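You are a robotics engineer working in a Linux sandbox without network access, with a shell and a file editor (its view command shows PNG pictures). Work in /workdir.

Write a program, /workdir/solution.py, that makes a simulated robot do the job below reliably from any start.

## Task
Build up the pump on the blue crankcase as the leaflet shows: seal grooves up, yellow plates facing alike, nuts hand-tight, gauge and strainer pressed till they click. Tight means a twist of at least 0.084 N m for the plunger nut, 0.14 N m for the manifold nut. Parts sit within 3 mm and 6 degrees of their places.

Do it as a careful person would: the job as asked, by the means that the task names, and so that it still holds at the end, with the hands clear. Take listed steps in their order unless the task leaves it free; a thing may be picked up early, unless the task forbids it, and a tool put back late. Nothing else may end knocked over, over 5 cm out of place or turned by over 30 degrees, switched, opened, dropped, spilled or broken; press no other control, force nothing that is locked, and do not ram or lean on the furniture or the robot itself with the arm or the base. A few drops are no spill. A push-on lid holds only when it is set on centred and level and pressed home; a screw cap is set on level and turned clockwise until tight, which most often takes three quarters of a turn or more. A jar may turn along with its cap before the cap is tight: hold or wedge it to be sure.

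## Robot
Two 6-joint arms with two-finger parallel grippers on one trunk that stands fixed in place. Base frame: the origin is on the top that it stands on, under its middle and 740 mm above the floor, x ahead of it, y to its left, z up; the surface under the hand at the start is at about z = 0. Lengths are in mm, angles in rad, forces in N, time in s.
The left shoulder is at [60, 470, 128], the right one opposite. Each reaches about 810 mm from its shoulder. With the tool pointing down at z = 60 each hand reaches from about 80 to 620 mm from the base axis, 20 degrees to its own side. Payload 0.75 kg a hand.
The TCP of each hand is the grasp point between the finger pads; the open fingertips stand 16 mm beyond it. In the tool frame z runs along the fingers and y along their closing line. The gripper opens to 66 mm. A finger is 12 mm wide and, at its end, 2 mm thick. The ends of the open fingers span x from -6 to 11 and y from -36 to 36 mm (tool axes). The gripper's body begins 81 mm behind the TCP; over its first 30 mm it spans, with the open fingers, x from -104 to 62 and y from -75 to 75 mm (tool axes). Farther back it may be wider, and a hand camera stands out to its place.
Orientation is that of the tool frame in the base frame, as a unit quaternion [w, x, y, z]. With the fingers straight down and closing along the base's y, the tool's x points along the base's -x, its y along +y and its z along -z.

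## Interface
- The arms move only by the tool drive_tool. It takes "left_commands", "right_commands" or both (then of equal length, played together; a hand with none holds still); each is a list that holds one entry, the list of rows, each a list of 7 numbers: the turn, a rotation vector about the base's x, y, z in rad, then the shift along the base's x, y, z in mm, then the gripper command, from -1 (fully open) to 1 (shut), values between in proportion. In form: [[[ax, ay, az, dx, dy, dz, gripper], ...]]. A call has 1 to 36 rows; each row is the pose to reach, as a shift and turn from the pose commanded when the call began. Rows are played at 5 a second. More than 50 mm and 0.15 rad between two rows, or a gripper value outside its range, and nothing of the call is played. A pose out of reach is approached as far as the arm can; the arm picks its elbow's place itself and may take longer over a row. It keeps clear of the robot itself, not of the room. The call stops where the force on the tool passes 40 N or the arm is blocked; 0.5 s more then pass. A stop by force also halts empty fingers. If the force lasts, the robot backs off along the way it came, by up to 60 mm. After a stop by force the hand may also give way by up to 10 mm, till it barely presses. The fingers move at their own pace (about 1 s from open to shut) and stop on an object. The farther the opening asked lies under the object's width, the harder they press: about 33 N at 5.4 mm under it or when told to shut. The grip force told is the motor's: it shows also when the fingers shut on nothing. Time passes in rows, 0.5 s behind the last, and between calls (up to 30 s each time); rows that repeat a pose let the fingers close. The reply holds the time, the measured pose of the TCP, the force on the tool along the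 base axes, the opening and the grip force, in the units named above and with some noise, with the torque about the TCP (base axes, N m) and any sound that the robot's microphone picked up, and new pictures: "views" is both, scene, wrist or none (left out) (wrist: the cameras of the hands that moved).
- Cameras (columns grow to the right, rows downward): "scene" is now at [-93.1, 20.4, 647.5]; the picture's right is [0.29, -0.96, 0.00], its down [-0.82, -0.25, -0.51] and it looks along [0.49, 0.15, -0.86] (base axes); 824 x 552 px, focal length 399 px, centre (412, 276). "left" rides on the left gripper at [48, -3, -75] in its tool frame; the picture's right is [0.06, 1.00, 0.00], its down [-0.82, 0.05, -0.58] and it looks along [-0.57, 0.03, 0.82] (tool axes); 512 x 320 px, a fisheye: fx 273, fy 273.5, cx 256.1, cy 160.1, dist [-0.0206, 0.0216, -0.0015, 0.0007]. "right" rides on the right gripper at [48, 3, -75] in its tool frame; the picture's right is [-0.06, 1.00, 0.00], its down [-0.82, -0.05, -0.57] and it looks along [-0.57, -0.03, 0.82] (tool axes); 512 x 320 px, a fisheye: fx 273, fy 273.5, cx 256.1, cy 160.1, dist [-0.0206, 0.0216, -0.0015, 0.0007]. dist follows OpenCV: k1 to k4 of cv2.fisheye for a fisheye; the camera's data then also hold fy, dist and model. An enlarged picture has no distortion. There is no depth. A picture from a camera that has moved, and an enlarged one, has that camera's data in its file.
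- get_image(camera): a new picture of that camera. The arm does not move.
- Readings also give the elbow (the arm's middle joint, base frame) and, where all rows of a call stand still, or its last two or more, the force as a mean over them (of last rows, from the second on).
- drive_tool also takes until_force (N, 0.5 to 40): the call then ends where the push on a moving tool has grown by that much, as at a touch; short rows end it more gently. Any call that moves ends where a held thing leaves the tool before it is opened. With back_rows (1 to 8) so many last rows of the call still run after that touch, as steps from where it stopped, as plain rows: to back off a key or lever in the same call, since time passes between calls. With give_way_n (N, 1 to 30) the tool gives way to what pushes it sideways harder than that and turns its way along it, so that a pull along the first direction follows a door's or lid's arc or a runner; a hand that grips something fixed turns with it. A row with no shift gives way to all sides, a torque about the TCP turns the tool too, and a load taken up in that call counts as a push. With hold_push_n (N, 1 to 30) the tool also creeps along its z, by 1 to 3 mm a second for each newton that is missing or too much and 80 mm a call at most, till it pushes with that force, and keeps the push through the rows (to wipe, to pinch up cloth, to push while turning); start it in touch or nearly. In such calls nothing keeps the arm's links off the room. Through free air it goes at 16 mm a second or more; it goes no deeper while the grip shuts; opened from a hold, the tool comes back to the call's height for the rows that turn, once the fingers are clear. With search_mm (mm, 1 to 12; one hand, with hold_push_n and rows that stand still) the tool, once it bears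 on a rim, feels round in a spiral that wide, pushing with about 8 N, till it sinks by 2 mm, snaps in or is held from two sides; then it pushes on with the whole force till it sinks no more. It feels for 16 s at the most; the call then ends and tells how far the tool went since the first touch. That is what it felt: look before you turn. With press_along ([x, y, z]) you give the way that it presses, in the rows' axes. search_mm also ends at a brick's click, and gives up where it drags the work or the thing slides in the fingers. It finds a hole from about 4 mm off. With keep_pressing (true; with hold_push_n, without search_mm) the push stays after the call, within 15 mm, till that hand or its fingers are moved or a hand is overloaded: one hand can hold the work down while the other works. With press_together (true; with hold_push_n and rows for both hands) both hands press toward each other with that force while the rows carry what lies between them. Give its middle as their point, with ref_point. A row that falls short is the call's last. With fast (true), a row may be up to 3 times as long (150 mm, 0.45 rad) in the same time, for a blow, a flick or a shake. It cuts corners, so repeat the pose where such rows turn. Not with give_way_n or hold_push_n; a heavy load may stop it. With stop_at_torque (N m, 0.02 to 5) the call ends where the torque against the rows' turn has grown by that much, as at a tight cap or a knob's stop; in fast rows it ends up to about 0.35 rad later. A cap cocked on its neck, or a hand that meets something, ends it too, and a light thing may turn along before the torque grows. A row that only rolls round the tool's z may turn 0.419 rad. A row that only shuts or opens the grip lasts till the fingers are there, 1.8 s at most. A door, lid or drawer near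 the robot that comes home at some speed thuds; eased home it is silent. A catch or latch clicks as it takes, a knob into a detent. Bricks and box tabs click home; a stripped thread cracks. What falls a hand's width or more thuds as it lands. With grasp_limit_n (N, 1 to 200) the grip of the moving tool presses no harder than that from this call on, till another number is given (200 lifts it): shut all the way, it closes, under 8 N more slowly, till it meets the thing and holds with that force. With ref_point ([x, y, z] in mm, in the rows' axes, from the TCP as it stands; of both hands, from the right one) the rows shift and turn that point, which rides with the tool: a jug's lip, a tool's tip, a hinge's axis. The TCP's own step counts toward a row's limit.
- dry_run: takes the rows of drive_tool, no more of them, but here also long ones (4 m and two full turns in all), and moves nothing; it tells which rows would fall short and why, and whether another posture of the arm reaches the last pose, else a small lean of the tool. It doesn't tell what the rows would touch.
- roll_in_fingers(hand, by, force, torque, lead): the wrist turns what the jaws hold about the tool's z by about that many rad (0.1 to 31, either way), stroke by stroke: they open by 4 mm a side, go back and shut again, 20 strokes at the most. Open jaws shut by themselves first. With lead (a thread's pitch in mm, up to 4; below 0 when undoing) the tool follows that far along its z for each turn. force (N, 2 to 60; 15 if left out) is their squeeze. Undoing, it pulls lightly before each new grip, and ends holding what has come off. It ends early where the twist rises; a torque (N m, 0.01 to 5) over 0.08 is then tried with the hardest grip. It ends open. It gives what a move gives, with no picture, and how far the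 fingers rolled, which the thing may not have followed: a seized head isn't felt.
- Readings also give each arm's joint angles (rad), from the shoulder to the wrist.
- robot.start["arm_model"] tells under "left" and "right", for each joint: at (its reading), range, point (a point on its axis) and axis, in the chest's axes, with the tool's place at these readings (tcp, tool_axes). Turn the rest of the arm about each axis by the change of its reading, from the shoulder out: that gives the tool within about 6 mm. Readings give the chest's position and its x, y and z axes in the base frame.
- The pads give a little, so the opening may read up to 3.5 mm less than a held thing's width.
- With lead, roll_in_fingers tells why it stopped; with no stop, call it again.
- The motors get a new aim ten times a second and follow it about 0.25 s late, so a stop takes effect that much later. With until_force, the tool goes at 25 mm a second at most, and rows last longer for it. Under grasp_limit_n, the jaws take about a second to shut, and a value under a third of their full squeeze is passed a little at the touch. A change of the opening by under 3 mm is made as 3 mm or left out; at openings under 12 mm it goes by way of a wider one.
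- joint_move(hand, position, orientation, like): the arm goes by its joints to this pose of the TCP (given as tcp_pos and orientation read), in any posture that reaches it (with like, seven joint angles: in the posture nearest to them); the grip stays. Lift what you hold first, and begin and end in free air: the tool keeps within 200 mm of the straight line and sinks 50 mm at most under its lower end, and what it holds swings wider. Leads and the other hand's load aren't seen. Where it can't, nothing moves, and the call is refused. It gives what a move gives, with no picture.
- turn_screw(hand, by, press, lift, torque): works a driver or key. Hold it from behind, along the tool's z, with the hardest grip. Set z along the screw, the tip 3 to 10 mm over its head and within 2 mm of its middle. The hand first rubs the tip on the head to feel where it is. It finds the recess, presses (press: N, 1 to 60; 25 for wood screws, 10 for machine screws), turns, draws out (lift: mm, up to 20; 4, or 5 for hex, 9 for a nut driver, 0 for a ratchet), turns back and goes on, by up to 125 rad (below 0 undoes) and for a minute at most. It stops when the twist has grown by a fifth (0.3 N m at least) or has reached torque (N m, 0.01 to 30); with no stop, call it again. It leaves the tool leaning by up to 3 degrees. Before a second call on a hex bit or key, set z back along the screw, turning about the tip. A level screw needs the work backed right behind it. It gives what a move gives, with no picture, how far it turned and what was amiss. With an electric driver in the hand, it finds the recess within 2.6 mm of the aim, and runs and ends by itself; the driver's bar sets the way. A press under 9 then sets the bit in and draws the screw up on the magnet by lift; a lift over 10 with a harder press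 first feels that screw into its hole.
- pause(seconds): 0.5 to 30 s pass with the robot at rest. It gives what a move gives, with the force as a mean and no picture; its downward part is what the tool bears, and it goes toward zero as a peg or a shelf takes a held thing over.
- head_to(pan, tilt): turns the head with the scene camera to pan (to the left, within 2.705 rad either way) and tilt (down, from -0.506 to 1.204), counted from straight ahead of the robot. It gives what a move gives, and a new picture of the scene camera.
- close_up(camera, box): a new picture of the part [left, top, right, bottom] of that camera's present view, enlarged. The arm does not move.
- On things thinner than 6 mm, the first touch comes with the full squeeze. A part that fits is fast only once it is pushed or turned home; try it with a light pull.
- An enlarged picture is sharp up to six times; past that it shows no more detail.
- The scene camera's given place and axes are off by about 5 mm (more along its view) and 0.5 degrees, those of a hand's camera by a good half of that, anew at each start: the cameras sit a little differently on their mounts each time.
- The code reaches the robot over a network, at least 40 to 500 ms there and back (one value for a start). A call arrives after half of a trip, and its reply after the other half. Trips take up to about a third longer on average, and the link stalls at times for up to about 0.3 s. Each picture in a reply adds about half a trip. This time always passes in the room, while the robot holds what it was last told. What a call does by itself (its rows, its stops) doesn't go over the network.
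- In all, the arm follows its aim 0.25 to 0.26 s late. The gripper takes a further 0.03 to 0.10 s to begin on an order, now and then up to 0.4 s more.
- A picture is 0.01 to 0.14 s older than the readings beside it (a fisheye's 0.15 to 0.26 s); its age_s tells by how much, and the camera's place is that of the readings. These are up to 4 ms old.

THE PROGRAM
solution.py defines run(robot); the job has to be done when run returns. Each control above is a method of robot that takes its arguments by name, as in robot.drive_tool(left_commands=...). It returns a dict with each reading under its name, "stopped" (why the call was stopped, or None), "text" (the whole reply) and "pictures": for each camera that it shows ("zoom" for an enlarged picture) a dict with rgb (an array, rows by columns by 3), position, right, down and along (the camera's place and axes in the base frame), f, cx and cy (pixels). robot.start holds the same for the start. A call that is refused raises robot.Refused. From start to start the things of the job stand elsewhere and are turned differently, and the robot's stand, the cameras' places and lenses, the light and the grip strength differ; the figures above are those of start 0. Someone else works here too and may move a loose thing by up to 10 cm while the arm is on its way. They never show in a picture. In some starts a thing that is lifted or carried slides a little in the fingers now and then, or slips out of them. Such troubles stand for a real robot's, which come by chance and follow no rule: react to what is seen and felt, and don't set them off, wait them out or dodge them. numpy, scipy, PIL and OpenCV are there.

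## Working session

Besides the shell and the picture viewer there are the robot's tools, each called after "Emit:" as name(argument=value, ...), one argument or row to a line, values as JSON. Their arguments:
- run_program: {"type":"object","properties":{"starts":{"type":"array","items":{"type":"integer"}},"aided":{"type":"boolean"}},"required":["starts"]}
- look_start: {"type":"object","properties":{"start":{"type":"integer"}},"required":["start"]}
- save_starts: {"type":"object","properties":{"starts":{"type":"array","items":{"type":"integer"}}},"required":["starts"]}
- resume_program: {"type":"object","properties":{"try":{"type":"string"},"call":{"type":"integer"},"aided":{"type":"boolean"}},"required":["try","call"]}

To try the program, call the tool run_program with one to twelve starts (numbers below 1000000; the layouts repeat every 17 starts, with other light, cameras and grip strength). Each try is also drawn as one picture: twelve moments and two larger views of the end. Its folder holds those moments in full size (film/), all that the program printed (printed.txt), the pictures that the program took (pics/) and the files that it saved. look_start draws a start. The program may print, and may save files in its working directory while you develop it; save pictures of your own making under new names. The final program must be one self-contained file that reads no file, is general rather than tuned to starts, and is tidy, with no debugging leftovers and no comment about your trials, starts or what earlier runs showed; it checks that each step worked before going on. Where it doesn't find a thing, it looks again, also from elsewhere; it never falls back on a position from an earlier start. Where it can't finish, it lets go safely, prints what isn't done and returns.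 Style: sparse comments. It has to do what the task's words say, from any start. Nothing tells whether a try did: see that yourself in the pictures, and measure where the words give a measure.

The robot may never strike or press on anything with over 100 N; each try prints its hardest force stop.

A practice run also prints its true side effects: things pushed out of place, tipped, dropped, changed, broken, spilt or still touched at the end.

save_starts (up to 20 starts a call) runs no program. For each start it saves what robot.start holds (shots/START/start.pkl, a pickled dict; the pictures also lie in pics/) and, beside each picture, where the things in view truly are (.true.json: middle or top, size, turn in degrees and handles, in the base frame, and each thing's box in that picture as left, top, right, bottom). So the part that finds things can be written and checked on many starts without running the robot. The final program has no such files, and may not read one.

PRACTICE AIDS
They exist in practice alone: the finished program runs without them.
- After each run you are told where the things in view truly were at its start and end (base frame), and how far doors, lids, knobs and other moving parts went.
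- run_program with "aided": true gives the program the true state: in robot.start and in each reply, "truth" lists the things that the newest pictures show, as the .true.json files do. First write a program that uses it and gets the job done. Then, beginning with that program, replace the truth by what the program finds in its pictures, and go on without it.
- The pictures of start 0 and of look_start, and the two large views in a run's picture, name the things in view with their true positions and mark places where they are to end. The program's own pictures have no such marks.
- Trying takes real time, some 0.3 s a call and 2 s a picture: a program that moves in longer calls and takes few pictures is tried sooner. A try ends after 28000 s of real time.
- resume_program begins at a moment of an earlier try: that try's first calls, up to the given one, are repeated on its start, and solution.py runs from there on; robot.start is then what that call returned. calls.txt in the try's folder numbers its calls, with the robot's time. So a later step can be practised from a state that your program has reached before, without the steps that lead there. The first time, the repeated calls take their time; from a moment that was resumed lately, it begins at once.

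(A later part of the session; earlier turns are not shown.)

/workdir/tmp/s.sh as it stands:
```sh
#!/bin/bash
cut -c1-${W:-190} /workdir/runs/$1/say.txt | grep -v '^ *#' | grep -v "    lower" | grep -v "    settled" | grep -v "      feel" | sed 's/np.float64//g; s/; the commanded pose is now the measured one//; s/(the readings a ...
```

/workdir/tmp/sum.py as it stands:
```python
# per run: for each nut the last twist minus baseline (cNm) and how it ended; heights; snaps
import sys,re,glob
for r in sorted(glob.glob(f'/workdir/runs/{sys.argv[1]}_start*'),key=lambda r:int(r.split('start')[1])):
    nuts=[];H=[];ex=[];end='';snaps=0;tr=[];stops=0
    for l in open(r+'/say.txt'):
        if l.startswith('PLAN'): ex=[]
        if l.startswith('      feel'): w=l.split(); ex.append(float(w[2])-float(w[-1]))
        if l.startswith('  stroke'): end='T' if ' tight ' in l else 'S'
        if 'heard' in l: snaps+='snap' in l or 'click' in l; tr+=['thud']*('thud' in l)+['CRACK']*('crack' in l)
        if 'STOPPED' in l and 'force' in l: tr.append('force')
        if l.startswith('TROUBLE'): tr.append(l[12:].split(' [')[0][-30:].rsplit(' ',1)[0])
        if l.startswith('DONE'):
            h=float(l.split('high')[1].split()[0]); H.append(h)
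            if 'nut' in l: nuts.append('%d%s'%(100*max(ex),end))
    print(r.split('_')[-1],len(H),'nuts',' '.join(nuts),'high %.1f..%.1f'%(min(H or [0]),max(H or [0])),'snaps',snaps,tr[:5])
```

Emit:
run_program(
  starts=[100,101,102,103,104,105,106,107,108,109,110,111],
)

```text
start 100: the program ran to its end; ended at 2826 s after 1397 calls; force stops 0; side effects: none; picture: runs/037_start100/film.png
truly, at the start (base frame, mm): oil seal middle [361.0, -16.0, 4.0], turned 75.0 degrees; ceramic plunger middle [374.0, 408.0, 15.0], turned -68.0 degrees; seal housing middle [46.0, 75.0, 6.0], turned -12.0 degrees; water seal middle [238.0, -135.0, 5.0], turned -69.0 degrees; oil seal middle [162.0, 353.0, 4.0], turned 85.0 degrees; ceramic plunger middle [112.0, 106.0, 15.0], turned -45.0 degrees; seal housing middle [135.0, -8.0, 6.0], turned 2.0 degrees; water seal middle [106.0, -177.0, 5.0], turned -76.0 degrees; oil seal middle [363.0, 216.0, 4.0], turned 26.0 degrees; ceramic plunger middle [103.0, 236.0, 15.0], turned 58.0 degrees; seal housing middle [148.0, -121.0, 6.0], turned -24.0 degrees; water seal middle [347.0, -137.0, 5.0], turned -148.0 degrees; pump manifold middle [413.0, -246.0, 26.0], turned 94.0 degrees; plunger nut middle [217.0, 258.0, 6.0], turned 101.0 degrees; plunger nut middle [367.0, 259.0, 6.0], turned -41.0 degrees; plunger nut middle [311.0, 219.0, 6.0], turned 88.0 degrees
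truly, at the end (base frame, mm): oil seal middle [275.0, 92.0, 77.0], turned 42.0 degrees; ceramic plunger middle [275.0, 8.0, 98.0], turned -40.0 degrees; seal housing middle [275.0, 50.0, 88.0], turned 27.0 degrees; water seal middle [275.0, 50.0, 99.0], turned -2.0 degrees; oil seal middle [275.0, 50.0, 77.0], turned 10.0 degrees; ceramic plunger middle [275.0, 50.0, 98.0], turned -45.0 degrees; seal housing middle [275.0, 8.0, 88.0], turned -94.0 degrees; water seal middle [275.0, 92.0, 99.0], turned 4.0 degrees; oil seal middle [275.0, 8.0, 77.0], turned -71.0 degrees; ceramic plunger middle [275.0, 92.0, 98.0], turned -52.0 degrees; seal housing middle [275.0, 92.0, 88.0], turned -33.0 degrees; water seal middle [275.0, 8.0, 99.0], turned -52.0 degrees; pump manifold middle [275.0, 50.0, 108.0], turned -90.0 degrees; plunger nut middle [275.0, 8.0, 119.0], turned 46.0 degrees; plunger nut middle [275.0, 92.0, 119.0], turned -63.0 degrees; plunger nut middle [275.0, 50.0, 119.0], turned -169.0 degrees
TROUBLE the plunger nut is not where it was 536.9 [wall 447 cpu 46]
TROUBLE the plunger nut is not in the hand 604.9 [wall 520 cpu 59]
END calls 1397 [wall 2498 cpu 264] MB 160

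start 101: the program ran to its end; ended at 2511 s after 1194 calls; force stops 0; side effects: none; picture: runs/037_start101/film.png
truly, at the start (base frame, mm): oil seal middle [565.0, 323.0, 4.0], turned 2.0 degrees; ceramic plunger middle [255.0, 418.0, 15.0], turned 56.0 degrees; seal housing middle [197.0, 230.0, 6.0], turned 84.0 degrees; water seal middle [470.0, 248.0, 5.0], turned -75.0 degrees; oil seal middle [88.0, 248.0, 4.0], turned -95.0 degrees; ceramic plunger middle [347.0, 332.0, 15.0], turned -60.0 degrees; seal housing middle [150.0, 10.0, 6.0], turned -34.0 degrees; water seal middle [262.0, -49.0, 5.0], turned -3.0 degrees; oil seal middle [133.0, 251.0, 4.0], turned -62.0 degrees; ceramic plunger middle [381.0, 217.0, 15.0], turned 87.0 degrees; seal housing middle [103.0, -90.0, 6.0], turned -93.0 degrees; water seal middle [170.0, 128.0, 5.0], turned -28.0 degrees; pump manifold middle [363.0, 31.0, 26.0], turned 67.0 degrees; plunger nut middle [423.0, 186.0, 6.0], turned 89.0 degrees; plunger nut middle [340.0, 236.0, 6.0], turned 159.0 degrees; plunger nut middle [403.0, 524.0, 6.0], turned 117.0 degrees
truly, at the end (base frame, mm): oil seal middle [275.0, 192.0, 77.0], turned -23.0 degrees; ceramic plunger middle [275.0, 192.0, 98.0], turned -75.0 degrees; seal housing middle [275.0, 108.0, 88.0], turned -173.0 degrees; water seal middle [276.0, 108.0, 99.0], turned 146.0 degrees; oil seal middle [275.0, 150.0, 77.0], turned 178.0 degrees; ceramic plunger middle [275.0, 108.0, 98.0], turned -166.0 degrees; seal housing middle [275.0, 150.0, 88.0], turned -125.0 degrees; water seal middle [275.0, 193.0, 99.0], turned 134.0 degrees; oil seal middle [275.0, 108.0, 77.0], turned -150.0 degrees; ceramic plunger middle [275.0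, 150.0, 98.0], turned 23.0 degrees; seal housing middle [275.0, 192.0, 88.0], turned -100.0 degrees; water seal middle [274.0, 150.0, 99.0], turned -10.0 degrees; pump manifold middle [275.0, 150.0, 108.0], turned -90.0 degrees; plunger nut middle [275.0, 192.0, 119.0], turned -109.0 degrees; plunger nut middle [275.0, 150.0, 119.0], turned 30.0 degrees; manifold nut middle [275.0, 226.0, 144.0], turned 56.0 degrees
END calls 1194 [wall 2299 cpu 208] MB 168

start 102: the program ran to its end; ended at 1272 s after 501 calls; force stops 0; side effects: none; picture: runs/037_start102/film.png
truly, at the start (base frame, mm): oil seal middle [114.0, 195.0, 4.0], turned 106.0 degrees; ceramic plunger middle [358.0, 158.0, 15.0], turned -38.0 degrees; seal housing middle [74.0, 136.0, 6.0], turned 48.0 degrees; water seal middle [320.0, -45.0, 5.0], turned -178.0 degrees; oil seal middle [118.0, 340.0, 4.0], turned 164.0 degrees; ceramic plunger middle [278.0, 363.0, 15.0], turned -100.0 degrees; seal housing middle [430.0, 104.0, 6.0], turned -146.0 degrees; water seal middle [182.0, 28.0, 5.0], turned -80.0 degrees; oil seal middle [363.0, 287.0, 4.0], turned -81.0 degrees; ceramic plunger middle [422.0, 183.0, 15.0], turned 82.0 degrees; seal housing middle [294.0, -183.0, 6.0], turned 66.0 degrees; water seal middle [344.0, -103.0, 5.0], turned -30.0 degrees; pump manifold middle [453.0, -75.0, 26.0], turned 100.0 degrees; plunger nut middle [475.0, 198.0, 6.0], turned 56.0 degrees; plunger nut middle [484.0, 466.0, 6.0], turned 72.0 degrees; plunger nut middle [317.0, 377.0, 6.0], turned -56.0 degrees
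truly, at the end (base frame, mm): oil seal middle [275.0, 108.0, 77.0], turned 15.0 degrees; ceramic plunger middle [275.0, 150.0, 98.0], turned -39.0 degrees; seal housing middle [74.0, 136.0, 6.0], turned 48.0 degrees; water seal middle [320.0, -45.0, 5.0], turned -178.0 degrees; oil seal middle [275.0, 150.0, 77.0], turned 137.0 degrees; ceramic plunger middle [275.0, 192.0, 98.0], turned 125.0 degrees; seal housing middle [430.0, 104.0, 6.0], turned -146.0 degrees; water seal middle [182.0, 28.0, 5.0], turned -80.0 degrees; oil seal middle [275.0, 192.0, 77.0], turned -170.0 degrees; ceramic plunger middle [275.0, 108.0, 98.0], turned 141.0 degrees; seal housing middle [294.0, -183.0, 6.0], turned 66.0 degrees; water seal middle [344.0, -103.0, 5.0], turned -30.0 degrees; pump manifold middle [453.0, -75.0, 26.0], turned 100.0 degrees; plunger nut middle [275.0, 150.0, 119.0], turned -106.0 degrees; plunger nut middle [549.0, 431.0, 6.0], turned 70.0 degrees; plunger nut middle [275.0, 108.0, 119.0], turned -137.0 degrees
Not done (no plunger nut can be gripped): plunger nut, seal housing, seal housing, seal housing, water seal, water seal, water seal, pump manifold, manifold nut, manifold nut, strainer, gauge
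1137 cpu 202]
TROUBLE no plunger nut can be gripped 1234.2 [wall 1148 cpu 209]
TROUBLE no plunger nut can be gripped 1234.2 [wall 1160 cpu 216]
TROUBLE no plunger nut can be gripped 1234.2 [wall 1170 cpu 224]
TROUBLE no plunger nut can be gripped 1234.2 [wall 1179 cpu 231]
TROUBLE no plunger nut can be gripped 1234.2 [wall 1190 cpu 239]
TROUBLE no plunger nut can be gripped 1234.2 [wall 1201 cpu 247]
TROUBLE no plunger nut can be gripped 1234.2 [wall 1210 cpu 254]
TROUBLE no plunger nut can be gripped 1234.2 [wall 1218 cpu 261]
TROUBLE no plunger nut can be gripped 1234.2 [wall 1229 cpu 269]
TROUBLE no plunger nut can be gripped 1234.2 [wall 1239 cpu 277]
TROUBLE no plunger nut can be gripped 1234.2 [wall 1249 cpu 284]
TROUBLE no plunger nut can be gripped 1234.2 [wall 1257 cpu 291]
TROUBLE no plunger nut can be gripped 1234.2 [wall 1267 cpu 298]
END calls 501 [wall 1284 cpu 298] MB 169

start 103: the program ran to its end; ended at 3845 s after 1758 calls; force stops 1, the hardest at 40 N; side effects: none; picture: runs/037_start103/film.png
truly, at the start (base frame, mm): oil seal middle [374.0, 410.0, 4.0], turned -12.0 degrees; ceramic plunger middle [204.0, -42.0, 15.0], turned -174.0 degrees; seal housing middle [173.0, -210.0, 6.0], turned -137.0 degrees; water seal middle [154.0, -74.0, 5.0], turned 175.0 degrees; oil seal middle [407.0, 74.0, 4.0], turned -79.0 degrees; ceramic plunger middle [357.0, 183.0, 15.0], turned -65.0 degrees; seal housing middle [328.0, -107.0, 6.0], turned 48.0 degrees; water seal middle [326.0, -171.0, 5.0], turned -33.0 degrees; oil seal middle [174.0, 299.0, 4.0], turned -171.0 degrees; ceramic plunger middle [148.0, 42.0, 15.0], turned -174.0 degrees; seal housing middle [233.0, -222.0, 6.0], turned 49.0 degrees; water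 seal middle [391.0, -140.0, 5.0], turned 160.0 degrees; pump manifold middle [456.0, -106.0, 26.0], turned -91.0 degrees; plunger nut middle [408.0, -11.0, 6.0], turned 164.0 degrees; plunger nut middle [189.0, 55.0, 6.0], turned 78.0 degrees; plunger nut middle [133.0, 204.0, 6.0], turned -84.0 degrees
truly, at the end (base frame, mm): oil seal middle [275.0, 92.0, 77.0], turned -128.0 degrees; ceramic plunger middle [275.0, 8.0, 98.0], turned 80.0 degrees; water seal middle [275.0, 49.0, 99.0], turned 150.0 degrees; oil seal middle [275.0, 8.0, 77.0], turned 12.0 degrees; ceramic plunger middle [275.0, 50.0, 98.0], turned -157.0 degrees; seal housing middle [275.0, 7.0, 88.0], turned 76.0 degrees; water seal middle [275.0, 92.0, 99.0], turned -179.0 degrees; oil seal middle [275.0, 50.0, 77.0], turned 105.0 degrees; ceramic plunger middle [275.0, 92.0, 98.0], turned 60.0 degrees; water seal middle [275.0, 8.0, 99.0], turned -119.0 degrees; pump manifold middle [275.0, 49.0, 108.0], turned -90.0 degrees; plunger nut middle [275.0, 92.0, 119.0], turned -49.0 degrees; plunger nut middle [275.0, 50.0, 119.0], turned -118.0 degrees; plunger nut middle [275.0, 8.0, 119.0], turned -134.0 degrees; manifold nut middle [275.0, -26.0, 144.0], turned 52.0 degrees; manifold nut middle [275.0, 126.0, 144.0], turned 42.0 degrees
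[wall 2117 cpu 190]
TROUBLE the manifold nut lies another way 2569.3 [wall 2220 cpu 223]
TROUBLE the manifold nut lies another way 2597.9 [wall 2248 cpu 233]
TROUBLE the manifold nut lies another way 2640.7 [wall 2288 cpu 252]
TROUBLE the manifold nut is not where it was 2674.6 [wall 2309 cpu 256]
TROUBLE the manifold nut lies another way 2715.0 [wall 2351 cpu 274]
TROUBLE the manifold nut lies another way 2746.0 [wall 2373 cpu 285]
TROUBLE the manifold nut lies another way 2789.6 [wall 2409 cpu 301]
TROUBLE the manifold nut is not where it was 2820.5 [wall 2429 cpu 305]
TROUBLE the manifold nut lies another way 2949.8 [wall 2546 cpu 363]
TROUBLE the manifold nut lies another way 2981.0 [wall 2569 cpu 371]
TROUBLE the manifold nut lies another way 3022.8 [wall 2602 cpu 386]
TROUBLE the manifold nut is not on its thread 3294.5 [wall 2798 cpu 414]
END calls 1758 [wall 3255 cpu 502] MB 170

start 104: the program ran to its end; ended at 2611 s after 1376 calls; force stops 0; side effects: none; picture: runs/037_start104/film.png
truly, at the start (base frame, mm): oil seal middle [203.0, 36.0, 4.0], turned 7.0 degrees; ceramic plunger middle [114.0, -59.0, 15.0], turned 96.0 degrees; seal housing middle [151.0, -126.0, 6.0], turned -88.0 degrees; water seal middle [277.0, -189.0, 5.0], turned -149.0 degrees; oil seal middle [267.0, 273.0, 4.0], turned 65.0 degrees; ceramic plunger middle [433.0, 71.0, 15.0], turned 120.0 degrees; seal housing middle [217.0, -167.0, 6.0], turned 124.0 degrees; water seal middle [382.0, 66.0, 5.0], turned -155.0 degrees; oil seal middle [234.0, 168.0, 4.0], turned -17.0 degrees; ceramic plunger middle [407.0, 1.0, 15.0], turned -152.0 degrees; seal housing middle [77.0, -347.0, 6.0], turned -24.0 degrees; water seal middle [291.0, -268.0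, 5.0], turned -123.0 degrees; pump manifold middle [432.0, -282.0, 26.0], turned -67.0 degrees; plunger nut middle [172.0, 189.0, 6.0], turned 160.0 degrees; plunger nut middle [475.0, 271.0, 6.0], turned -8.0 degrees; plunger nut middle [153.0, 77.0, 6.0], turned 161.0 degrees
truly, at the end (base frame, mm): oil seal middle [275.0, -42.0, 77.0], turned 112.0 degrees; ceramic plunger middle [275.0, 42.0, 98.0], turned 135.0 degrees; seal housing middle [275.0, 0.0, 88.0], turned 2.0 degrees; water seal middle [275.0, 0.0, 99.0], turned -62.0 degrees; oil seal middle [275.0, 42.0, 77.0], turned -21.0 degrees; ceramic plunger middle [275.0, -42.0, 98.0], turned 46.0 degrees; seal housing middle [275.0, -42.0, 88.0], turned -160.0 degrees; water seal middle [275.0, -42.0, 99.0], turned -145.0 degrees; oil seal middle [275.0, 0.0, 77.0], turned -14.0 degrees; ceramic plunger middle [275.0, 0.0, 98.0], turned -179.0 degrees; seal housing middle [275.0, 42.0, 88.0], turned -177.0 degrees; water seal middle [275.0, 42.0, 99.0], turned -57.0 degrees; pump manifold middle [275.0, -1.0, 108.0], turned -90.0 degrees; plunger nut middle [275.0, 0.0, 119.0], turned 179.0 degrees; plunger nut middle [275.0, -42.0, 119.0], turned 124.0 degrees; manifold nut middle [275.0, -76.0, 144.0], turned -71.0 degrees
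END calls 1376 [wall 2324 cpu 185] MB 160

start 105: the program ran to its end; ended at 2951 s after 1410 calls; force stops 0; side effects: none; picture: runs/037_start105/film.png
truly, at the start (base frame, mm): oil seal middle [139.0, 287.0, 4.0], turned 115.0 degrees; ceramic plunger middle [167.0, -60.0, 15.0], turned 147.0 degrees; seal housing middle [195.0, 197.0, 6.0], turned 91.0 degrees; water seal middle [444.0, 98.0, 5.0], turned 9.0 degrees; oil seal middle [352.0, 189.0, 4.0], turned -100.0 degrees; ceramic plunger middle [99.0, 85.0, 15.0], turned 113.0 degrees; seal housing middle [319.0, -114.0, 6.0], turned 131.0 degrees; water seal middle [91.0, -178.0, 5.0], turned -90.0 degrees; oil seal middle [119.0, -44.0, 4.0], turned 142.0 degrees; ceramic plunger middle [243.0, 309.0, 15.0], turned 61.0 degrees; seal housing middle [353.0, 9.0, 6.0], turned 2.0 degrees; water seal middle [173.0, 72.0, 5.0], turned 117.0 degrees; pump manifold middle [434.0, -134.0, 26.0], turned 79.0 degrees; plunger nut middle [415.0, 31.0, 6.0], turned -59.0 degrees; plunger nut middle [254.0, 211.0, 6.0], turned 63.0 degrees; plunger nut middle [368.0, 236.0, 6.0], turned -4.0 degrees
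truly, at the end (base frame, mm): oil seal middle [275.0, 92.0, 77.0], turned 13.0 degrees; ceramic plunger middle [275.0, 50.0, 98.0], turned -109.0 degrees; seal housing middle [275.0, 8.0, 88.0], turned 9.0 degrees; water seal middle [275.0, 8.0, 99.0], turned -165.0 degrees; oil seal middle [275.0, 50.0, 77.0], turned 170.0 degrees; ceramic plunger middle [275.0, 92.0, 98.0], turned 6.0 degrees; seal housing middle [275.0, 50.0, 88.0], turned 156.0 degrees; oil seal middle [275.0, 8.0, 77.0], turned 27.0 degrees; ceramic plunger middle [275.0, 8.0, 98.0], turned 106.0 degrees; seal housing middle [275.0, 92.0, 88.0], turned -103.0 degrees; water seal middle [275.0, 92.0, 99.0], turned -135.0 degrees; pump manifold middle [275.0, 50.0, 108.0], turned -90.0 degrees; plunger nut middle [275.0, 8.0, 119.0], turned 45.0 degrees; plunger nut middle [275.0, 50.0, 119.0], turned 168.0 degrees; manifold nut middle [275.0, 126.0, 144.0], turned -87.0 degrees; manifold nut middle [275.0, -26.0, 144.0], turned 167.0 degrees
END calls 1410 [wall 2571 cpu 201] MB 160

start 106: the program ran to its end; ended at 2526 s after 1336 calls; force stops 0; side effects: none; picture: runs/037_start106/film.png
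truly, at the start (base frame, mm): oil seal middle [155.0, 216.0, 4.0], turned -134.0 degrees; ceramic plunger middle [335.0, 262.0, 15.0], turned -20.0 degrees; seal housing middle [160.0, -48.0, 6.0], turned -142.0 degrees; water seal middle [151.0, 127.0, 5.0], turned 16.0 degrees; oil seal middle [510.0, 350.0, 4.0], turned -73.0 degrees; ceramic plunger middle [177.0, 4.0, 15.0], turned 65.0 degrees; seal housing middle [462.0, -20.0, 6.0], turned -129.0 degrees; water seal middle [305.0, -162.0, 5.0], turned 149.0 degrees; oil seal middle [115.0, 73.0, 4.0], turned 92.0 degrees; ceramic plunger middle [359.0, 62.0, 15.0], turned -14.0 degrees; seal housing middle [343.0, -58.0, 6.0], turned -101.0 degrees; water seal middle [255.0, -163.0, 5.0], turned 152.0 degrees; pump manifold middle [370.0, -282.0, 26.0], turned 10.0 degrees; plunger nut middle [262.0, 354.0, 6.0], turned -46.0 degrees; plunger nut middle [108.0, 190.0, 6.0], turned 71.0 degrees; plunger nut middle [272.0, 208.0, 6.0], turned -76.0 degrees
truly, at the end (base frame, mm): oil seal middle [275.0, 8.0, 77.0], turned -118.0 degrees; ceramic plunger middle [275.0, 8.0, 98.0], turned -127.0 degrees; seal housing middle [275.0, 50.0, 88.0], turned -39.0 degrees; water seal middle [275.0, 92.0, 99.0], turned -124.0 degrees; ceramic plunger middle [275.0, 50.0, 98.0], turned -105.0 degrees; water seal middle [275.0, 8.0, 99.0], turned -158.0 degrees; oil seal middle [275.0, 50.0, 77.0], turned -21.0 degrees; ceramic plunger middle [275.0, 92.0, 98.0], turned -125.0 degrees; seal housing middle [275.0, 8.0, 88.0], turned -160.0 degrees; water seal middle [275.0, 50.0, 99.0], turned -128.0 degrees; pump manifold middle [275.0, 49.0, 108.0], turned -90.0 degrees; plunger nut middle [275.0, 50.0, 119.0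], turned 54.0 degrees; plunger nut middle [275.0, 92.0, 119.0], turned -111.0 degrees; plunger nut middle [275.0, 8.0, 119.0], turned -64.0 degrees; manifold nut middle [275.0, 126.0, 144.0], turned 106.0 degrees; manifold nut middle [275.0, -26.0, 144.0], turned -71.0 degrees
END calls 1336 [wall 2298 cpu 186] MB 161

start 107: the program ran to its end; ended at 2471 s after 1174 calls; force stops 0; side effects: none; picture: runs/037_start107/film.png
truly, at the start (base frame, mm): oil seal middle [367.0, 98.0, 4.0], turned -175.0 degrees; ceramic plunger middle [451.0, 162.0, 15.0], turned 20.0 degrees; seal housing middle [335.0, 29.0, 6.0], turned -8.0 degrees; water seal middle [394.0, 187.0, 5.0], turned 69.0 degrees; oil seal middle [155.0, 140.0, 4.0], turned 78.0 degrees; ceramic plunger middle [286.0, 550.0, 15.0], turned 53.0 degrees; seal housing middle [346.0, 231.0, 6.0], turned 179.0 degrees; water seal middle [337.0, 140.0, 5.0], turned 10.0 degrees; oil seal middle [142.0, 255.0, 4.0], turned 10.0 degrees; ceramic plunger middle [411.0, 318.0, 15.0], turned -42.0 degrees; seal housing middle [283.0, 54.0, 6.0], turned 69.0 degrees; water seal middle [408.0, 20.0, 5.0], turned 157.0 degrees; pump manifold middle [50.0, 157.0, 26.0], turned 85.0 degrees; plunger nut middle [469.0, 402.0, 6.0], turned 41.0 degrees; plunger nut middle [460.0, 320.0, 6.0], turned 88.0 degrees; plunger nut middle [231.0, 424.0, 6.0], turned 138.0 degrees
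truly, at the end (base frame, mm): oil seal middle [275.0, 292.0, 77.0], turned 88.0 degrees; seal housing middle [275.0, 250.0, 88.0], turned 78.0 degrees; water seal middle [275.0, 292.0, 99.0], turned -15.0 degrees; oil seal middle [275.0, 250.0, 77.0], turned -60.0 degrees; ceramic plunger middle [275.0, 292.0, 98.0], turned -52.0 degrees; seal housing middle [275.0, 292.0, 88.0], turned -76.0 degrees; water seal middle [275.0, 250.0, 99.0], turned 101.0 degrees; oil seal middle [275.0, 208.0, 77.0], turned 41.0 degrees; ceramic plunger middle [275.0, 250.0, 98.0], turned -42.0 degrees; seal housing middle [275.0, 208.0, 88.0], turned -21.0 degrees; water seal middle [275.0, 208.0, 99.0], turned 135.0 degrees; pump manifold middle [275.0, 250.0, 108.0], turned -90.0 degrees; plunger nut middle [275.0, 208.0, 119.0], turned -118.0 degrees; plunger nut middle [275.0, 292.0, 119.0], turned 13.0 degrees; plunger nut middle [275.0, 250.0, 119.0], turned -155.0 degrees; manifold nut middle [275.0, 326.0, 144.0], turned -58.0 degrees
TROUBLE the oil seal is not where it was 139.3 [wall 124 cpu 18]
END calls 1174 [wall 2266 cpu 192] MB 163

start 108: the program ran to its end; ended at 2660 s after 1353 calls; force stops 0; side effects: none; picture: runs/037_start108/film.png
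truly, at the start (base frame, mm): oil seal middle [375.0, 350.0, 4.0], turned 84.0 degrees; ceramic plunger middle [211.0, 243.0, 15.0], turned 105.0 degrees; seal housing middle [166.0, -105.0, 6.0], turned -27.0 degrees; water seal middle [270.0, -232.0, 5.0], turned 11.0 degrees; oil seal middle [155.0, 30.0, 4.0], turned -70.0 degrees; ceramic plunger middle [408.0, 22.0, 15.0], turned 84.0 degrees; seal housing middle [185.0, -234.0, 6.0], turned -33.0 degrees; water seal middle [172.0, -55.0, 5.0], turned -73.0 degrees; oil seal middle [315.0, 127.0, 4.0], turned -29.0 degrees; ceramic plunger middle [574.0, 240.0, 15.0], turned 124.0 degrees; seal housing middle [205.0, -336.0, 6.0], turned 179.0 degrees; water seal middle [364.0, -4.0, 5.0], turned -108.0 degrees; pump manifold middle [336.0, -344.0, 26.0], turned 14.0 degrees; plunger nut middle [340.0, -75.0, 6.0], turned -14.0 degrees; plunger nut middle [173.0, 106.0, 6.0], turned 141.0 degrees; plunger nut middle [365.0, 120.0, 6.0], turned -101.0 degrees
truly, at the end (base frame, mm): oil seal middle [275.0, -8.0, 77.0], turned -7.0 degrees; ceramic plunger middle [275.0, -8.0, 98.0], turned 12.0 degrees; seal housing middle [275.0, -50.0, 88.0], turned -62.0 degrees; water seal middle [275.0, -92.0, 99.0], turned 107.0 degrees; oil seal middle [275.0, -50.0, 77.0], turned -11.0 degrees; ceramic plunger middle [275.0, -50.0, 98.0], turned 98.0 degrees; seal housing middle [275.0, -92.0, 88.0], turned 56.0 degrees; water seal middle [275.0, -50.0, 99.0], turned -135.0 degrees; oil seal middle [275.0, -92.0, 77.0], turned 32.0 degrees; ceramic plunger middle [275.0, -92.0, 98.0], turned -7.0 degrees; seal housing middle [275.0, -8.0, 88.0], turned -90.0 degrees; water seal middle [275.0, -8.0, 99.0],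 turned -137.0 degrees; pump manifold middle [275.0, -51.0, 108.0], turned -90.0 degrees; plunger nut middle [275.0, -50.0, 119.0], turned 136.0 degrees; plunger nut middle [275.0, -92.0, 119.0], turned -110.0 degrees; plunger nut middle [275.0, -8.0, 119.0], turned -125.0 degrees
TROUBLE the ceramic plunger is not where it was 462.4 [wall 392 cpu 47]
END calls 1353 [wall 2382 cpu 226] MB 170

start 109: the program ran to its end; ended at 3525 s after 1411 calls; force stops 0; side effects: none; picture: runs/037_start109/film.png
truly, at the start (base frame, mm): oil seal middle [394.0, 169.0, 4.0], turned -178.0 degrees; ceramic plunger middle [477.0, 90.0, 15.0], turned -58.0 degrees; seal housing middle [205.0, -92.0, 6.0], turned -51.0 degrees; water seal middle [446.0, -50.0, 5.0], turned -154.0 degrees; oil seal middle [152.0, 194.0, 4.0], turned -29.0 degrees; ceramic plunger middle [156.0, 130.0, 15.0], turned -138.0 degrees; seal housing middle [160.0, 70.0, 6.0], turned -44.0 degrees; water seal middle [434.0, -127.0, 5.0], turned -11.0 degrees; oil seal middle [356.0, 281.0, 4.0], turned 31.0 degrees; ceramic plunger middle [481.0, 230.0, 15.0], turned 51.0 degrees; seal housing middle [149.0, -184.0, 6.0], turned -120.0 degrees; water seal middle [343.0, 73.0, 5.0], turned 99.0 degrees; pump manifold middle [291.0, -159.0, 26.0], turned -105.0 degrees; plunger nut middle [310.0, 277.0, 6.0], turned -152.0 degrees; plunger nut middle [411.0, 433.0, 6.0], turned 21.0 degrees; plunger nut middle [270.0, 284.0, 6.0], turned 1.0 degrees
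truly, at the end (base frame, mm): oil seal middle [275.0, 100.0, 77.0], turned 72.0 degrees; ceramic plunger middle [275.0, 100.0, 98.0], turned -18.0 degrees; seal housing middle [275.0, 58.0, 88.0], turned -45.0 degrees; water seal middle [275.0, 141.0, 99.0], turned -73.0 degrees; oil seal middle [275.0, 58.0, 77.0], turned -136.0 degrees; ceramic plunger middle [275.0, 142.0, 98.0], turned 67.0 degrees; seal housing middle [275.0, 141.0, 88.0], turned 178.0 degrees; water seal middle [275.0, 58.0, 99.0], turned 60.0 degrees; oil seal middle [275.0, 142.0, 77.0], turned -66.0 degrees; ceramic plunger middle [275.0, 58.0, 98.0], turned -89.0 degrees; seal housing middle [275.0, 99.0, 88.0], turned 102.0 degrees; water seal middle [275.0, 99.0, 99.0], turned 15.0 degrees; pump manifold middle [123.0, 5.0, 19.0], turned -81.0 degrees; plunger nut middle [275.0, 100.0, 119.0], turned -59.0 degrees; plunger nut middle [275.0, 142.0, 119.0], turned 134.0 degrees; plunger nut middle [275.0, 58.0, 119.0], turned -74.0 degrees
Not done (no pump manifold was found): pump manifold, manifold nut, manifold nut, strainer, gauge
ft hand): the held thing left the tool; the commanded pose is now the measured one 282.6 [wall 208 cpu 23]
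TROUBLE the right arm was stopped in row 8 (right hand): the held thing left the tool; the commanded pose is now the measured one 1870.5 [wall 1553 cpu 145]
TROUBLE the water seal lies another way 2094.1 [wall 1771 cpu 187]
TROUBLE the left arm was stopped in row 5 (left hand): the held thing left the tool; the commanded pose is now the measured one 2306.9 [wall 1970 cpu 220]
TROUBLE no pump manifold was found 2527.8 [wall 2111 cpu 234]
TROUBLE no pump manifold was found 2727.5 [wall 2241 cpu 247]
TROUBLE no pump manifold was found 2927.5 [wall 2379 cpu 259]
TROUBLE no pump manifold was found 3126.7 [wall 2497 cpu 272]
TROUBLE no pump manifold was found 3326.6 [wall 2615 cpu 285]
TROUBLE no pump manifold was found 3524.7 [wall 2715 cpu 297]
END calls 1411 [wall 2715 cpu 297] MB 159

start 110: the program ran to its end; ended at 3276 s after 1402 calls; force stops 0; side effects: none; picture: runs/037_start110/film.png
truly, at the start (base frame, mm): oil seal middle [447.0, 49.0, 4.0], turned 88.0 degrees; ceramic plunger middle [363.0, 224.0, 15.0], turned -130.0 degrees; seal housing middle [64.0, -60.0, 6.0], turned -177.0 degrees; water seal middle [463.0, -21.0, 5.0], turned 13.0 degrees; oil seal middle [403.0, 63.0, 4.0], turned 129.0 degrees; ceramic plunger middle [302.0, 270.0, 15.0], turned -44.0 degrees; seal housing middle [350.0, 143.0, 6.0], turned -97.0 degrees; water seal middle [327.0, -128.0, 5.0], turned 77.0 degrees; oil seal middle [226.0, 339.0, 4.0], turned -98.0 degrees; ceramic plunger middle [73.0, 300.0, 15.0], turned 160.0 degrees; seal housing middle [174.0, 18.0, 6.0], turned -47.0 degrees; water seal middle [364.0, -57.0, 5.0], turned -91.0 degrees; pump manifold middle [441.0, -150.0, 26.0], turned -72.0 degrees; plunger nut middle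 [483.0, 272.0, 6.0], turned 98.0 degrees; plunger nut middle [206.0, 293.0, 6.0], turned 7.0 degrees; plunger nut middle [306.0, 358.0, 6.0], turned -88.0 degrees
truly, at the end (base frame, mm): oil seal middle [275.0, 8.0, 77.0], turned 49.0 degrees; ceramic plunger middle [275.0, 50.0, 98.0], turned -130.0 degrees; oil seal middle [275.0, 50.0, 77.0], turned -60.0 degrees; ceramic plunger middle [275.0, 92.0, 98.0], turned -148.0 degrees; seal housing middle [275.0, 8.0, 88.0], turned -23.0 degrees; water seal middle [275.0, 8.0, 99.0], turned 156.0 degrees; oil seal middle [275.0, 92.0, 77.0], turned -112.0 degrees; ceramic plunger middle [275.0, 8.0, 98.0], turned 147.0 degrees; seal housing middle [275.0, 50.0, 88.0], turned 17.0 degrees; water seal middle [275.0, 50.0, 99.0], turned -163.0 degrees; pump manifold middle [275.0, 49.0, 108.0], turned -90.0 degrees; plunger nut middle [275.0, 50.0, 119.0], turned 119.0 degrees; plunger nut middle [275.0, 8.0, 119.0], turned -76.0 degrees; plunger nut middle [275.0, 92.0, 119.0], turned -112.0 degrees; manifold nut middle [275.0, -26.0, 144.0], turned -148.0 degrees; manifold nut middle [275.0, 126.0, 144.0], turned 47.0 degrees
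END calls 1402 [wall 2872 cpu 231] MB 170

start 111: the program ran to its end; ended at 2561 s after 1359 calls; force stops 0; side effects: none; picture: runs/037_start111/film.png
truly, at the start (base frame, mm): oil seal middle [412.0, 7.0, 4.0], turned -31.0 degrees; ceramic plunger middle [138.0, -41.0, 15.0], turned 97.0 degrees; seal housing middle [397.0, -98.0, 6.0], turned -57.0 degrees; water seal middle [394.0, -314.0, 5.0], turned -9.0 degrees; oil seal middle [364.0, 270.0, 4.0], turned 160.0 degrees; ceramic plunger middle [278.0, 205.0, 15.0], turned 86.0 degrees; seal housing middle [395.0, -162.0, 6.0], turned 129.0 degrees; water seal middle [3.0, -294.0, 5.0], turned 174.0 degrees; oil seal middle [88.0, 18.0, 4.0], turned 170.0 degrees; ceramic plunger middle [157.0, 168.0, 15.0], turned 122.0 degrees; seal housing middle [215.0, -226.0, 6.0], turned 175.0 degrees; water seal middle [419.0, -250.0, 5.0], turned 82.0 degrees; pump manifold middle [21.0, -182.0, 26.0], turned 52.0 degrees; plunger nut middle [179.0, -81.0, 6.0], turned 30.0 degrees; plunger nut middle [447.0, -52.0, 6.0], turned 23.0 degrees; plunger nut middle [331.0, 221.0, 6.0], turned 123.0 degrees
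truly, at the end (base frame, mm): oil seal middle [275.0, -92.0, 77.0], turned 1.0 degrees; ceramic plunger middle [275.0, -92.0, 98.0], turned 148.0 degrees; seal housing middle [275.0, -92.0, 88.0], turned 31.0 degrees; water seal middle [275.0, -92.0, 99.0], turned 45.0 degrees; oil seal middle [275.0, -50.0, 77.0], turned 50.0 degrees; ceramic plunger middle [275.0, -50.0, 98.0], turned 8.0 degrees; seal housing middle [275.0, -50.0, 88.0], turned -142.0 degrees; oil seal middle [275.0, -8.0, 77.0], turned -115.0 degrees; ceramic plunger middle [275.0, -8.0, 98.0], turned 138.0 degrees; seal housing middle [275.0, -8.0, 88.0], turned -97.0 degrees; water seal middle [276.0, -50.0, 99.0], turned 121.0 degrees; pump manifold middle [275.0, -51.0, 108.0], turned -90.0 degrees; plunger nut middle [275.0, -92.0, 119.0], turned 6.0 degrees; plunger nut middle [275.0, -8.0, 119.0], turned 69.0 degrees; manifold nut middle [275.0, -126.0, 144.0], turned 157.0 degrees; manifold nut middle [275.0, 26.0, 144.0], turned -27.0 degrees
END calls 1359 [wall 2310 cpu 185] MB 169
```

```bash
cd /workdir; python tmp/sum.py 037; W=200 tmp/s.sh 037_start102 | grep -n "PLAN plunger nut\|TROUBLE\|SEARCH\|see plunger nut" | head -12
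```

```text
start100 20 nuts 23T 18S 30T 29T 31T high -1.5..1.8 snaps 2 [' nut is not where it was', 'r nut is not in the hand']
start101 20 nuts 23T 23T 23T 28T 31T high -1.8..3.3 snaps 2 []
start102 8 nuts 22T 30T high -1.2..1.6 snaps 0 ['nut is not where it was', 'to grip the plunger nut', 'nger nut can be gripped', 'nger nut can be gripped', 'nger nut can be gripped']
start103 20 nuts 30T 23T 20T 32T 25T high -1.6..3.7 snaps 2 ['il seal lies another way', 'il seal lies another way', 'force', 'r seal does not go home', 'is now the measured one']
start104 20 nuts 17S 21T 23T 32T 37T high -2.3..1.1 snaps 2 []
start105 20 nuts 30T 24T 20T 32T 40T high -1.7..1.8 snaps 2 []
start106 20 nuts 24T 20T 24T 26T 36T high -1.9..1.7 snaps 2 []
start107 20 nuts 20T 20T 23T 31T 39T high -4.2..1.6 snaps 2 ['seal is not where it was']
start108 20 nuts 25T 22T 24T 26T 27T high -1.5..1.4 snaps 2 ['nger is not where it was']
start109 15 nuts 22T 19S 23T high -1.8..1.6 snaps 0 [' is now the measured one', 'thud', 'is now the measured one', 'r seal lies another way', 'is now the measured one']
start110 20 nuts 28T 20T 32T 30T 50T high -2.2..1.4 snaps 2 []
start111 20 nuts 23T 23T 21T 39T 35T high -1.2..1.7 snaps 2 []
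77:PLAN plunger nut [322.84 384.45   6.4 ] -> -42.0 left lean 0 merit 14.8 bold 0 t 511.6 [wall 413 cpu 34]
78:  see plunger nut [323.78 383.6    0.4 ] moved [ 0.95 -0.85  0.3 ] 0.753
79:  see plunger nut [323.31 383.71   0.96] moved [-0.48  0.1   0.56] 0.758
134:PLAN plunger nut [480.51 206.12   6.24] -> 0.0 left lean 0 merit 14.8 bold 0 t 855.3 [wall 696 cpu 51]
135:  see plunger nut [481.48 204.72   2.08] moved [ 0.97 -1.4   2.14] 0.808
136:  see plunger nut [481.48 204.93   1.31] moved [-0.01  0.2  -0.77] 0.774
159:PLAN plunger nut [489.62 474.11   6.37] -> [165. -15.   0.] left lean -0.4 merit 12.4 bold 0 t 1118.6 [wall 911 cpu 68]
160:  see plunger nut [474.95 466.32  -0.08] moved [-14.66  -7.79  -0.15] 0.239
162:TROUBLE the plunger nut is not where it was 1130.1 [wall 931 cpu 76]
163:SEARCH [485.43 469.63   0.  ] [('plunger nut', 555.0, 437.0, 1, (0.77))] lacking 0 1206.5
164:PLAN plunger nut [554.89 436.85   6.38] -> [165. -15.   0.] left lean 0.2 merit -1.0 bold 12 t 1206.5 [wall 1028 cpu 122]
165:  see plunger nut [555.71 437.34   0.57] moved [0.82 0.49 0.49] 0.882
```

```bash
cd /workdir && W=210 tmp/s.sh 037_start103 | awk '/PLAN manifold nut/{f=1} f' | grep -v "stroke\|peck" | head -90
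```

```text
PLAN manifold nut [ 262.1  -106.88    9.71] -> -76.0 right lean 0 merit 13.5 bold 0 t 2108.7 [wall 1784 cpu 158]
  see manifold nut [ 260.41 -105.99   -1.84] moved [-1.7   0.89 -1.9 ] 0.656
  see manifold nut [ 259.58 -106.09   -0.  ] moved [-0.82 -0.11  1.83] 0.717
  shut 18.0 30.2 [-0.46 -0.07 -0.74] 2130.7
  held [ 4.69 -0.01 20.29] change [-1.16 -0.01 -0.16 -0.03  1.01  0.12] 0.706 18.0
  pump [-0.35  0.15 -0.1   0.11  0.24 -0.  ] 0.957 138.817
  first turn 3.142 at -1.397 pull 0.423 18.7 [-4.3, -9.7, -17.0]
  range -4.273 1.127 left 6.903
  seated [-0.23  0.15  7.03] 0.758 86.407
  seated [-0.12  0.34  4.73] 0.756 84.644
  seated [-0.24  0.24  2.33] 0.707 79.886
  seated [0.05 0.15 1.16] 0.739 85.703
DONE manifold nut -76.0 high 1.158 t 2380.2 [wall 2038 cpu 172]
PLAN manifold nut [ 224.67 -292.3     9.73] -> [165.   0.   0.] right lean 0 merit 17.6 bold 0 t 2380.2 [wall 2041 cpu 174]
  see manifold nut [ 222.53 -291.34   -0.02] moved [-2.13  0.96 -0.1 ] 0.684
  see manifold nut [ 222.07 -291.19    0.08] moved [-0.47  0.15  0.11] 0.756
  shut 18.3 29.7 [ 0.21 -0.37  0.47] 2404.0
  held [ 3.87  0.   19.35] change [-0.76 -0.   -0.35  0.05  0.2  -0.05] 0.671 18.3
  down [164.73   0.53   0.  ] target [165.   0.   0.]
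PLAN manifold nut [164.82   0.46   9.65] -> 76.0 left lean 0 merit 16.6 bold 0 t 2423.4 [wall 2082 cpu 181]
  see manifold nut [167.15  -0.42   0.77] moved [ 2.42 -0.95  0.77] 0.677
  see manifold nut [167.16  -0.23   0.2 ] moved [ 0.01  0.19 -0.57] 0.765
  shut 18.0 29.9 [ 0.08  0.14 -0.08] 2460.3
  STOPPED 1261 drive_tool stopped in row 7 (left hand): the held thing left the tool
TROUBLE the left arm was stopped in row 7 (left hand): the held thing left the tool 2465.9 [wall 2117 cpu 190]
SEARCH [163.74  -5.     0.  ] [('manifold nut', 104.0, 2.0, 0, (0.72))] lacking 0 2478.5
PLAN manifold nut [104.13   2.46   9.8 ] -> [169.83   8.36  10.97] left lean 1.57 merit 17.592 bold 0 t 2478.5 [wall 2131 cpu 194]
  see manifold nut [94.76  0.36  9.4 ] moved [-0.24  0.99 -0.11] 0.562
  rival 0.562 54.489 -> 0.346 40.432 [-0.36  0.93  0.08]
  see manifold nut [94.87  0.68  8.94] moved [ 0.11  0.32 -0.46] 0.507
  rival 0.507 49.206 -> 0.38 44.516 [ 0.32 -0.95 -0.  ]
  shut 20.9 29.8 [-0.08 -0.63  1.2 ] 2514.1
  held [15.05 -0.21  9.37] change [ 2.86  0.17 -1.54  0.07  1.86  0.01] 0.402 20.9
  down [170.28   6.68  10.97] target [169.83   8.36  10.97]
PLAN manifold nut [165.47  -1.68  11.  ] -> [165.   0.   0.] right lean -0.64 merit 11.466 bold 0 t 2537.8 [wall 2187 cpu 211]
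  see manifold nut [166.73   7.91  11.22] moved [-3.55  1.23  0.25] 0.716
  rival 0.716 80.931 -> 0.779 60.019 [0.49 0.87 0.01]
  see manifold nut [166.44   8.3   11.28] moved [-0.28  0.39  0.06] 0.661
  rival 0.661 78.69 -> 0.888 63.076 [0.49 0.87 0.  ]
TROUBLE the manifold nut lies another way 2569.3 [wall 2220 cpu 223]
PLAN manifold nut [164.5    4.9   11.29] -> [169.82  -8.36  10.97] left lean -1.57 merit 16.992 bold 0 t 2575.7 [wall 2225 cpu 224]
  see manifold nut [163.67  -5.16  10.04] moved [ 3.93 -1.67 -1.25] 0.395
  rival 0.395 37.482 -> 0.523 49.177 [-0.5  -0.87 -0.01]
TROUBLE the manifold nut lies another way 2597.9 [wall 2248 cpu 233]
PLAN manifold nut [165.43  -2.12   9.8 ] -> [165.   0.   0.] right lean -0.7 merit 8.479 bold 0 t 2608.8 [wall 2254 cpu 235]
  see manifold nut [166.69   7.89  11.4 ] moved [-3.56  1.66  1.47] 0.706
  rival 0.706 79.776 -> 0.768 60.697 [0.49 0.87 0.01]
  see manifold nut [166.48   8.29  11.16] moved [-0.22  0.4  -0.24] 0.662
  rival 0.662 78.779 -> 0.792 59.379 [ 0.49  0.87 -0.  ]
TROUBLE the manifold nut lies another way 2640.7 [wall 2288 cpu 252]
PLAN manifold nut [164.66   5.12  11.12] -> [169.83   8.36  10.97] left lean 1.57 merit 14.496 bold 0 t 2651.9 [wall 2295 cpu 253]
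  see manifold nut [163.39  -5.96  10.89] moved [ 3.5  -2.69 -0.24] 0.398
TROUBLE the manifold nut is not where it was 2674.6 [wall 2309 cpu 256]
SEARCH [165.25  10.95   0.  ] [('manifold nut', 166.0, -3.0, 0, (0.66))] lacking 0 2690.1
PLAN manifold nut [165.57  -3.33   9.7 ] -> [165.   0.   0.] right lean -0.64 merit 10.414 bold 0 t 2690.1 [wall 2325 cpu 260]
  see manifold nut [166.22   8.07  11.32] moved [-4.15  3.04  1.94] 0.714
  rival 0.714 82.093 -> 0.783 60.32 [0.49 0.87 0.  ]
  see manifold nut [166.14   8.56  11.5 ] moved [-0.08  0.49  0.17] 0.667
  rival 0.667 79.318 -> 0.879 62.409 [ 0.49  0.87 -0.  ]
TROUBLE the manifold nut lies another way 2715.0 [wall 2351 cpu 274]
PLAN manifold nut [164.26   5.22  11.49] -> [169.82  -8.36  10.97] left lean -1.57 merit 15.823 bold 0 t 2724.3 [wall 2356 cpu 276]
  see manifold nut [157.65  -8.     6.  ] moved [-1.85 -4.83 -5.51] 0.33
  rival 0.33 38.925 -> 0.546 51.836 [-0.5  -0.87 -0.02]
TROUBLE the manifold nut lies another way 2746.0 [wall 2373 cpu 285]
PLAN manifold nut [165.51  -2.29   9.51] -> [165.   0.   0.] right lean -0.7 merit 7.295 bold 0 t 2757.5 [wall 2379 cpu 287]
  see manifold nut [166.8    8.01  11.29] moved [-3.54  1.95  1.59] 0.709
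  rival 0.709 80.061 -> 0.782 61.751 [0.49 0.87 0.01]
  see manifold nut [166.4    7.93  11.34] moved [-0.4  -0.08  0.06] 0.664
  rival 0.664 78.957 -> 0.818 59.713 [ 0.49  0.87 -0.  ]
TROUBLE the manifold nut lies another way 2789.6 [wall 2409 cpu 301]
PLAN manifold nut [164.52   4.65  11.32] -> [169.83   8.36  10.97] left lean 1.57 merit 13.321 bold 0 t 2797.8 [wall 2415 cpu 302]
  see manifold nut [163.58  -5.85  10.33] moved [ 3.82 -2.1  -1.  ] 0.385
TROUBLE the manifold nut is not where it was 2820.5 [wall 2429 cpu 305]
SEARCH [165.3   10.35   0.  ] [('manifold nut', 166.0, -3.0, 0, (0.58))] lacking 0 2927.0
PLAN manifold nut [165.52  -3.27  10.17] -> [165.   0.   0.] right lean -0.64 merit 8.535 bold 0 t 2927.0 [wall 2528 cpu 352]
  see manifold nut [166.66   8.17  11.16] moved [-3.46  2.95  1.25] 0.721
  rival 0.721 82.909 -> 0.762 58.669 [0.49 0.87 0.01]
  see manifold nut [166.2    8.43  11.58] moved [-0.46  0.26  0.42] 0.651
  rival 0.651 77.522 -> 0.878 61.429 [ 0.49  0.87 -0.  ]
TROUBLE the manifold nut lies another way 2949.8 [wall 2546 cpu 363]
PLAN manifold nut [164.21   4.94  11.61] -> [169.82  -8.36  10.97] left lean -1.57 merit 14.227 bold 0 t 2957.4 [wall 2551 cpu 364]
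  see manifold nut [157.85  -8.3    5.88] moved [-1.59 -4.85 -5.73] 0.326
  rival 0.326 38.507 -> 0.539 52.297 [-0.5  -0.87 -0.01]
TROUBLE the manifold nut lies another way 2981.0 [wall 2569 cpu 371]
PLAN manifold nut [165.65  -2.54   9.63] -> [165.   0.   0.] right lean -0.7 merit 5.555 bold 0 t 2990.5 [wall 2575 cpu 373]
  see manifold nut [166.72   7.99  11.48] moved [-3.74  2.16  1.73] 0.694
  rival 0.694 78.427 -> 0.782 61.793 [0.49 0.87 0.01]
  see manifold nut [166.76   8.18  11.56] moved [0.04 0.19 0.08] 0.66
  rival 0.66 78.567 -> 0.782 58.667 [0.49 0.87 0.  ]
TROUBLE the manifold nut lies another way 3022.8 [wall 2602 cpu 386]
```

```bash
cd /workdir && W=200 tmp/s.sh 037_start103 | awk '/3022.8/{f=1} f' | grep -v "stroke\|peck" | head -50; grep -h DONE runs/037_start10[137]/say.txt | awk '{for(i=1;i<=NF;i++) if($i=="high") h=$(i+1); if(h>2||h<-2.2) print}'
```

```text
TROUBLE the manifold nut lies another way 3022.8 [wall 2602 cpu 386]
PLAN manifold nut [164.93   4.98  11.51] -> [169.83   8.36  10.97] left lean 1.57 merit 11.732 bold 0 t 3031.2 [wall 2607 cpu 388]
  see manifold nut [163.52  -5.98  10.24] moved [ 3.35 -2.56 -1.27] 0.398
  see manifold nut [163.38  -5.95   9.96] moved [-0.14  0.03 -0.29] 0.448
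  shut 20.9 30.0 [ 0.69 -1.52 -0.06] 3064.1
  held [15.92 -0.22 10.06] change [ 3.02  0.2  -2.27  0.04  0.94 -0.04] 0.385 20.9
  down [170.22   7.38  10.97] target [169.83   8.36  10.97]
PLAN manifold nut [165.4   -0.98  10.97] -> [165.   0.   0.] right lean -0.64 merit 1.729 bold 0 t 3089.1 [wall 2646 cpu 394]
  see manifold nut [166.12   7.55  11.41] moved [-4.1   0.17  0.44] 0.628
  see manifold nut [165.82   7.45  11.37] moved [-0.3  -0.09 -0.04] 0.66
  shut 20.9 30.0 [-0.77  1.11  0.23] 3122.7
  tight route 3.719 25
  held [-1.65  0.09 19.92] change [-0.41  0.09  1.56 -0.05  1.03  0.08] 0.605 20.9
  down [164.16   1.06   0.  ] target [165.   0.   0.]
PLAN manifold nut [164.16   1.02   9.65] -> 76.0 left lean 0 merit 11.827 bold 0 t 3168.7 [wall 2689 cpu 406]
  see manifold nut [169.97  -1.53   6.42] moved [ 5.81 -2.59  6.42] 0.597
  see manifold nut [170.19  -1.6    7.01] moved [ 0.22 -0.08  0.59] 0.813
  shut 18.3 29.7 [ 0.28 -0.5  -0.69] 3209.4
  held [ 3.01 -0.21 20.38] change [ 0.93 -0.2  -0.42  0.22 -0.49 -0.04] 0.688 18.3
  pump [ 0.22 -0.57  0.79  0.2   0.03  0.01] 0.984 214.445
    NOT settled 8 [-0.4   1.58 -3.29 -1.61 19.37  6.92]
  held [ 2.9  -0.09 20.02] change [0.12 0.12 0.36 0.34 0.18 0.1 ] 0.746 18.0
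  first turn 3.142 at -12.395 pull 0.566 15.0 [-0.3, 0.7, 13.8]
  range -4.272 1.128 left -4.095
  STOPPED 1513 drive_tool stopped in row 2 (left hand): the arm was blocked (hand on something outside)
    NOT settled 2 [ 23.09   4.37   7.14 -26.33 -43.03  43.  ]
  seated [ 0.02 -0.14  8.62] 0.119 10.821
TROUBLE the manifold nut is not on its thread 3294.5 [wall 2798 cpu 414]
  seated [-0.31 -0.11 -6.77] 0.232 28.106
SEARCH [256.23 134.85   0.  ] [('manifold nut', 170.0, -14.0, 0, (0.69))] lacking 0 3317.1
PLAN manifold nut [169.8  -14.49   9.89] -> [169.82  -8.36  10.97] left lean -1.3 merit 14.065 bold 0 t 3317.1 [wall 2815 cpu 422]
  see manifold nut [172.27 -21.9    9.92] moved [-0.38  1.8   0.23] 0.65
  rival 0.65 62.442 -> 0.435 41.776 [ 0.29 -0.96  0.  ]
  see manifold nut [172.02 -21.71   9.04] moved [-0.25  0.19 -0.88] 0.7
  rival 0.7 69.339 -> 0.511 47.998 [ 0.29 -0.96 -0.01]
  shut 20.9 29.5 [-0.14 -1.28  0.33] 3356.9
  held [-7.77  0.07 15.41] change [ 0.55  0.08 -0.91 -0.11 -0.58 -0.02] 0.491 20.9
  down [169.51  -9.6   10.97] target [169.82  -8.36  10.97]
PLAN manifold nut [164.65  -1.27  10.92] -> [165.   0.   0.] left lean -0.64 merit 11.139 bold 0 t 3374.4 [wall 2864 cpu 441]
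  see manifold nut [169.33  -8.42   8.24] moved [-0.18  1.18 -2.73] 0.638
  rival 0.638 72.722 -> 0.709 55.285 [ 0.5  -0.86 -0.01]
  see manifold nut [169.35  -8.39   8.2 ] moved [ 0.03  0.03 -0.04] 0.726
  rival 0.726 87.179 -> 0.858 60.922 [ 0.5  -0.86 -0.01]
  shut 20.9 30.2 [ 1.06  0.47 -1.07] 3407.1
  tight route 12.0 26
  held [-2.61  0.06 22.18] change [-0.    0.06 -0.87 -0.06  0.69 -0.03] 0.601 20.5
  down [165.29  -4.34   0.  ] target [165.   0.   0.]
PLAN manifold nut [165.25  -4.24   9.65] -> 76.0 left lean 0 merit 16.095 bold 0 t 3443.1 [wall 2921 cpu 459]
  see manifold nut [165.3   -5.37  -0.51] moved [ 0.01 -1.03 -0.51] 0.689
  rival 0.689 83.321 -> 0.316 31.286 [-1.   -0.05 -0.04]
DONE pump manifold 0 high 3.262 t 1757.0 [wall 1493 cpu 124]
DONE water seal 42.0 high 3.696 t 2031.8 [wall 1694 cpu 153]
DONE oil seal 0.0 high -2.207 t 278.9 [wall 228 cpu 26]
DONE water seal 0.0 high -4.248 t 1622.3 [wall 1371 cpu 107]
```

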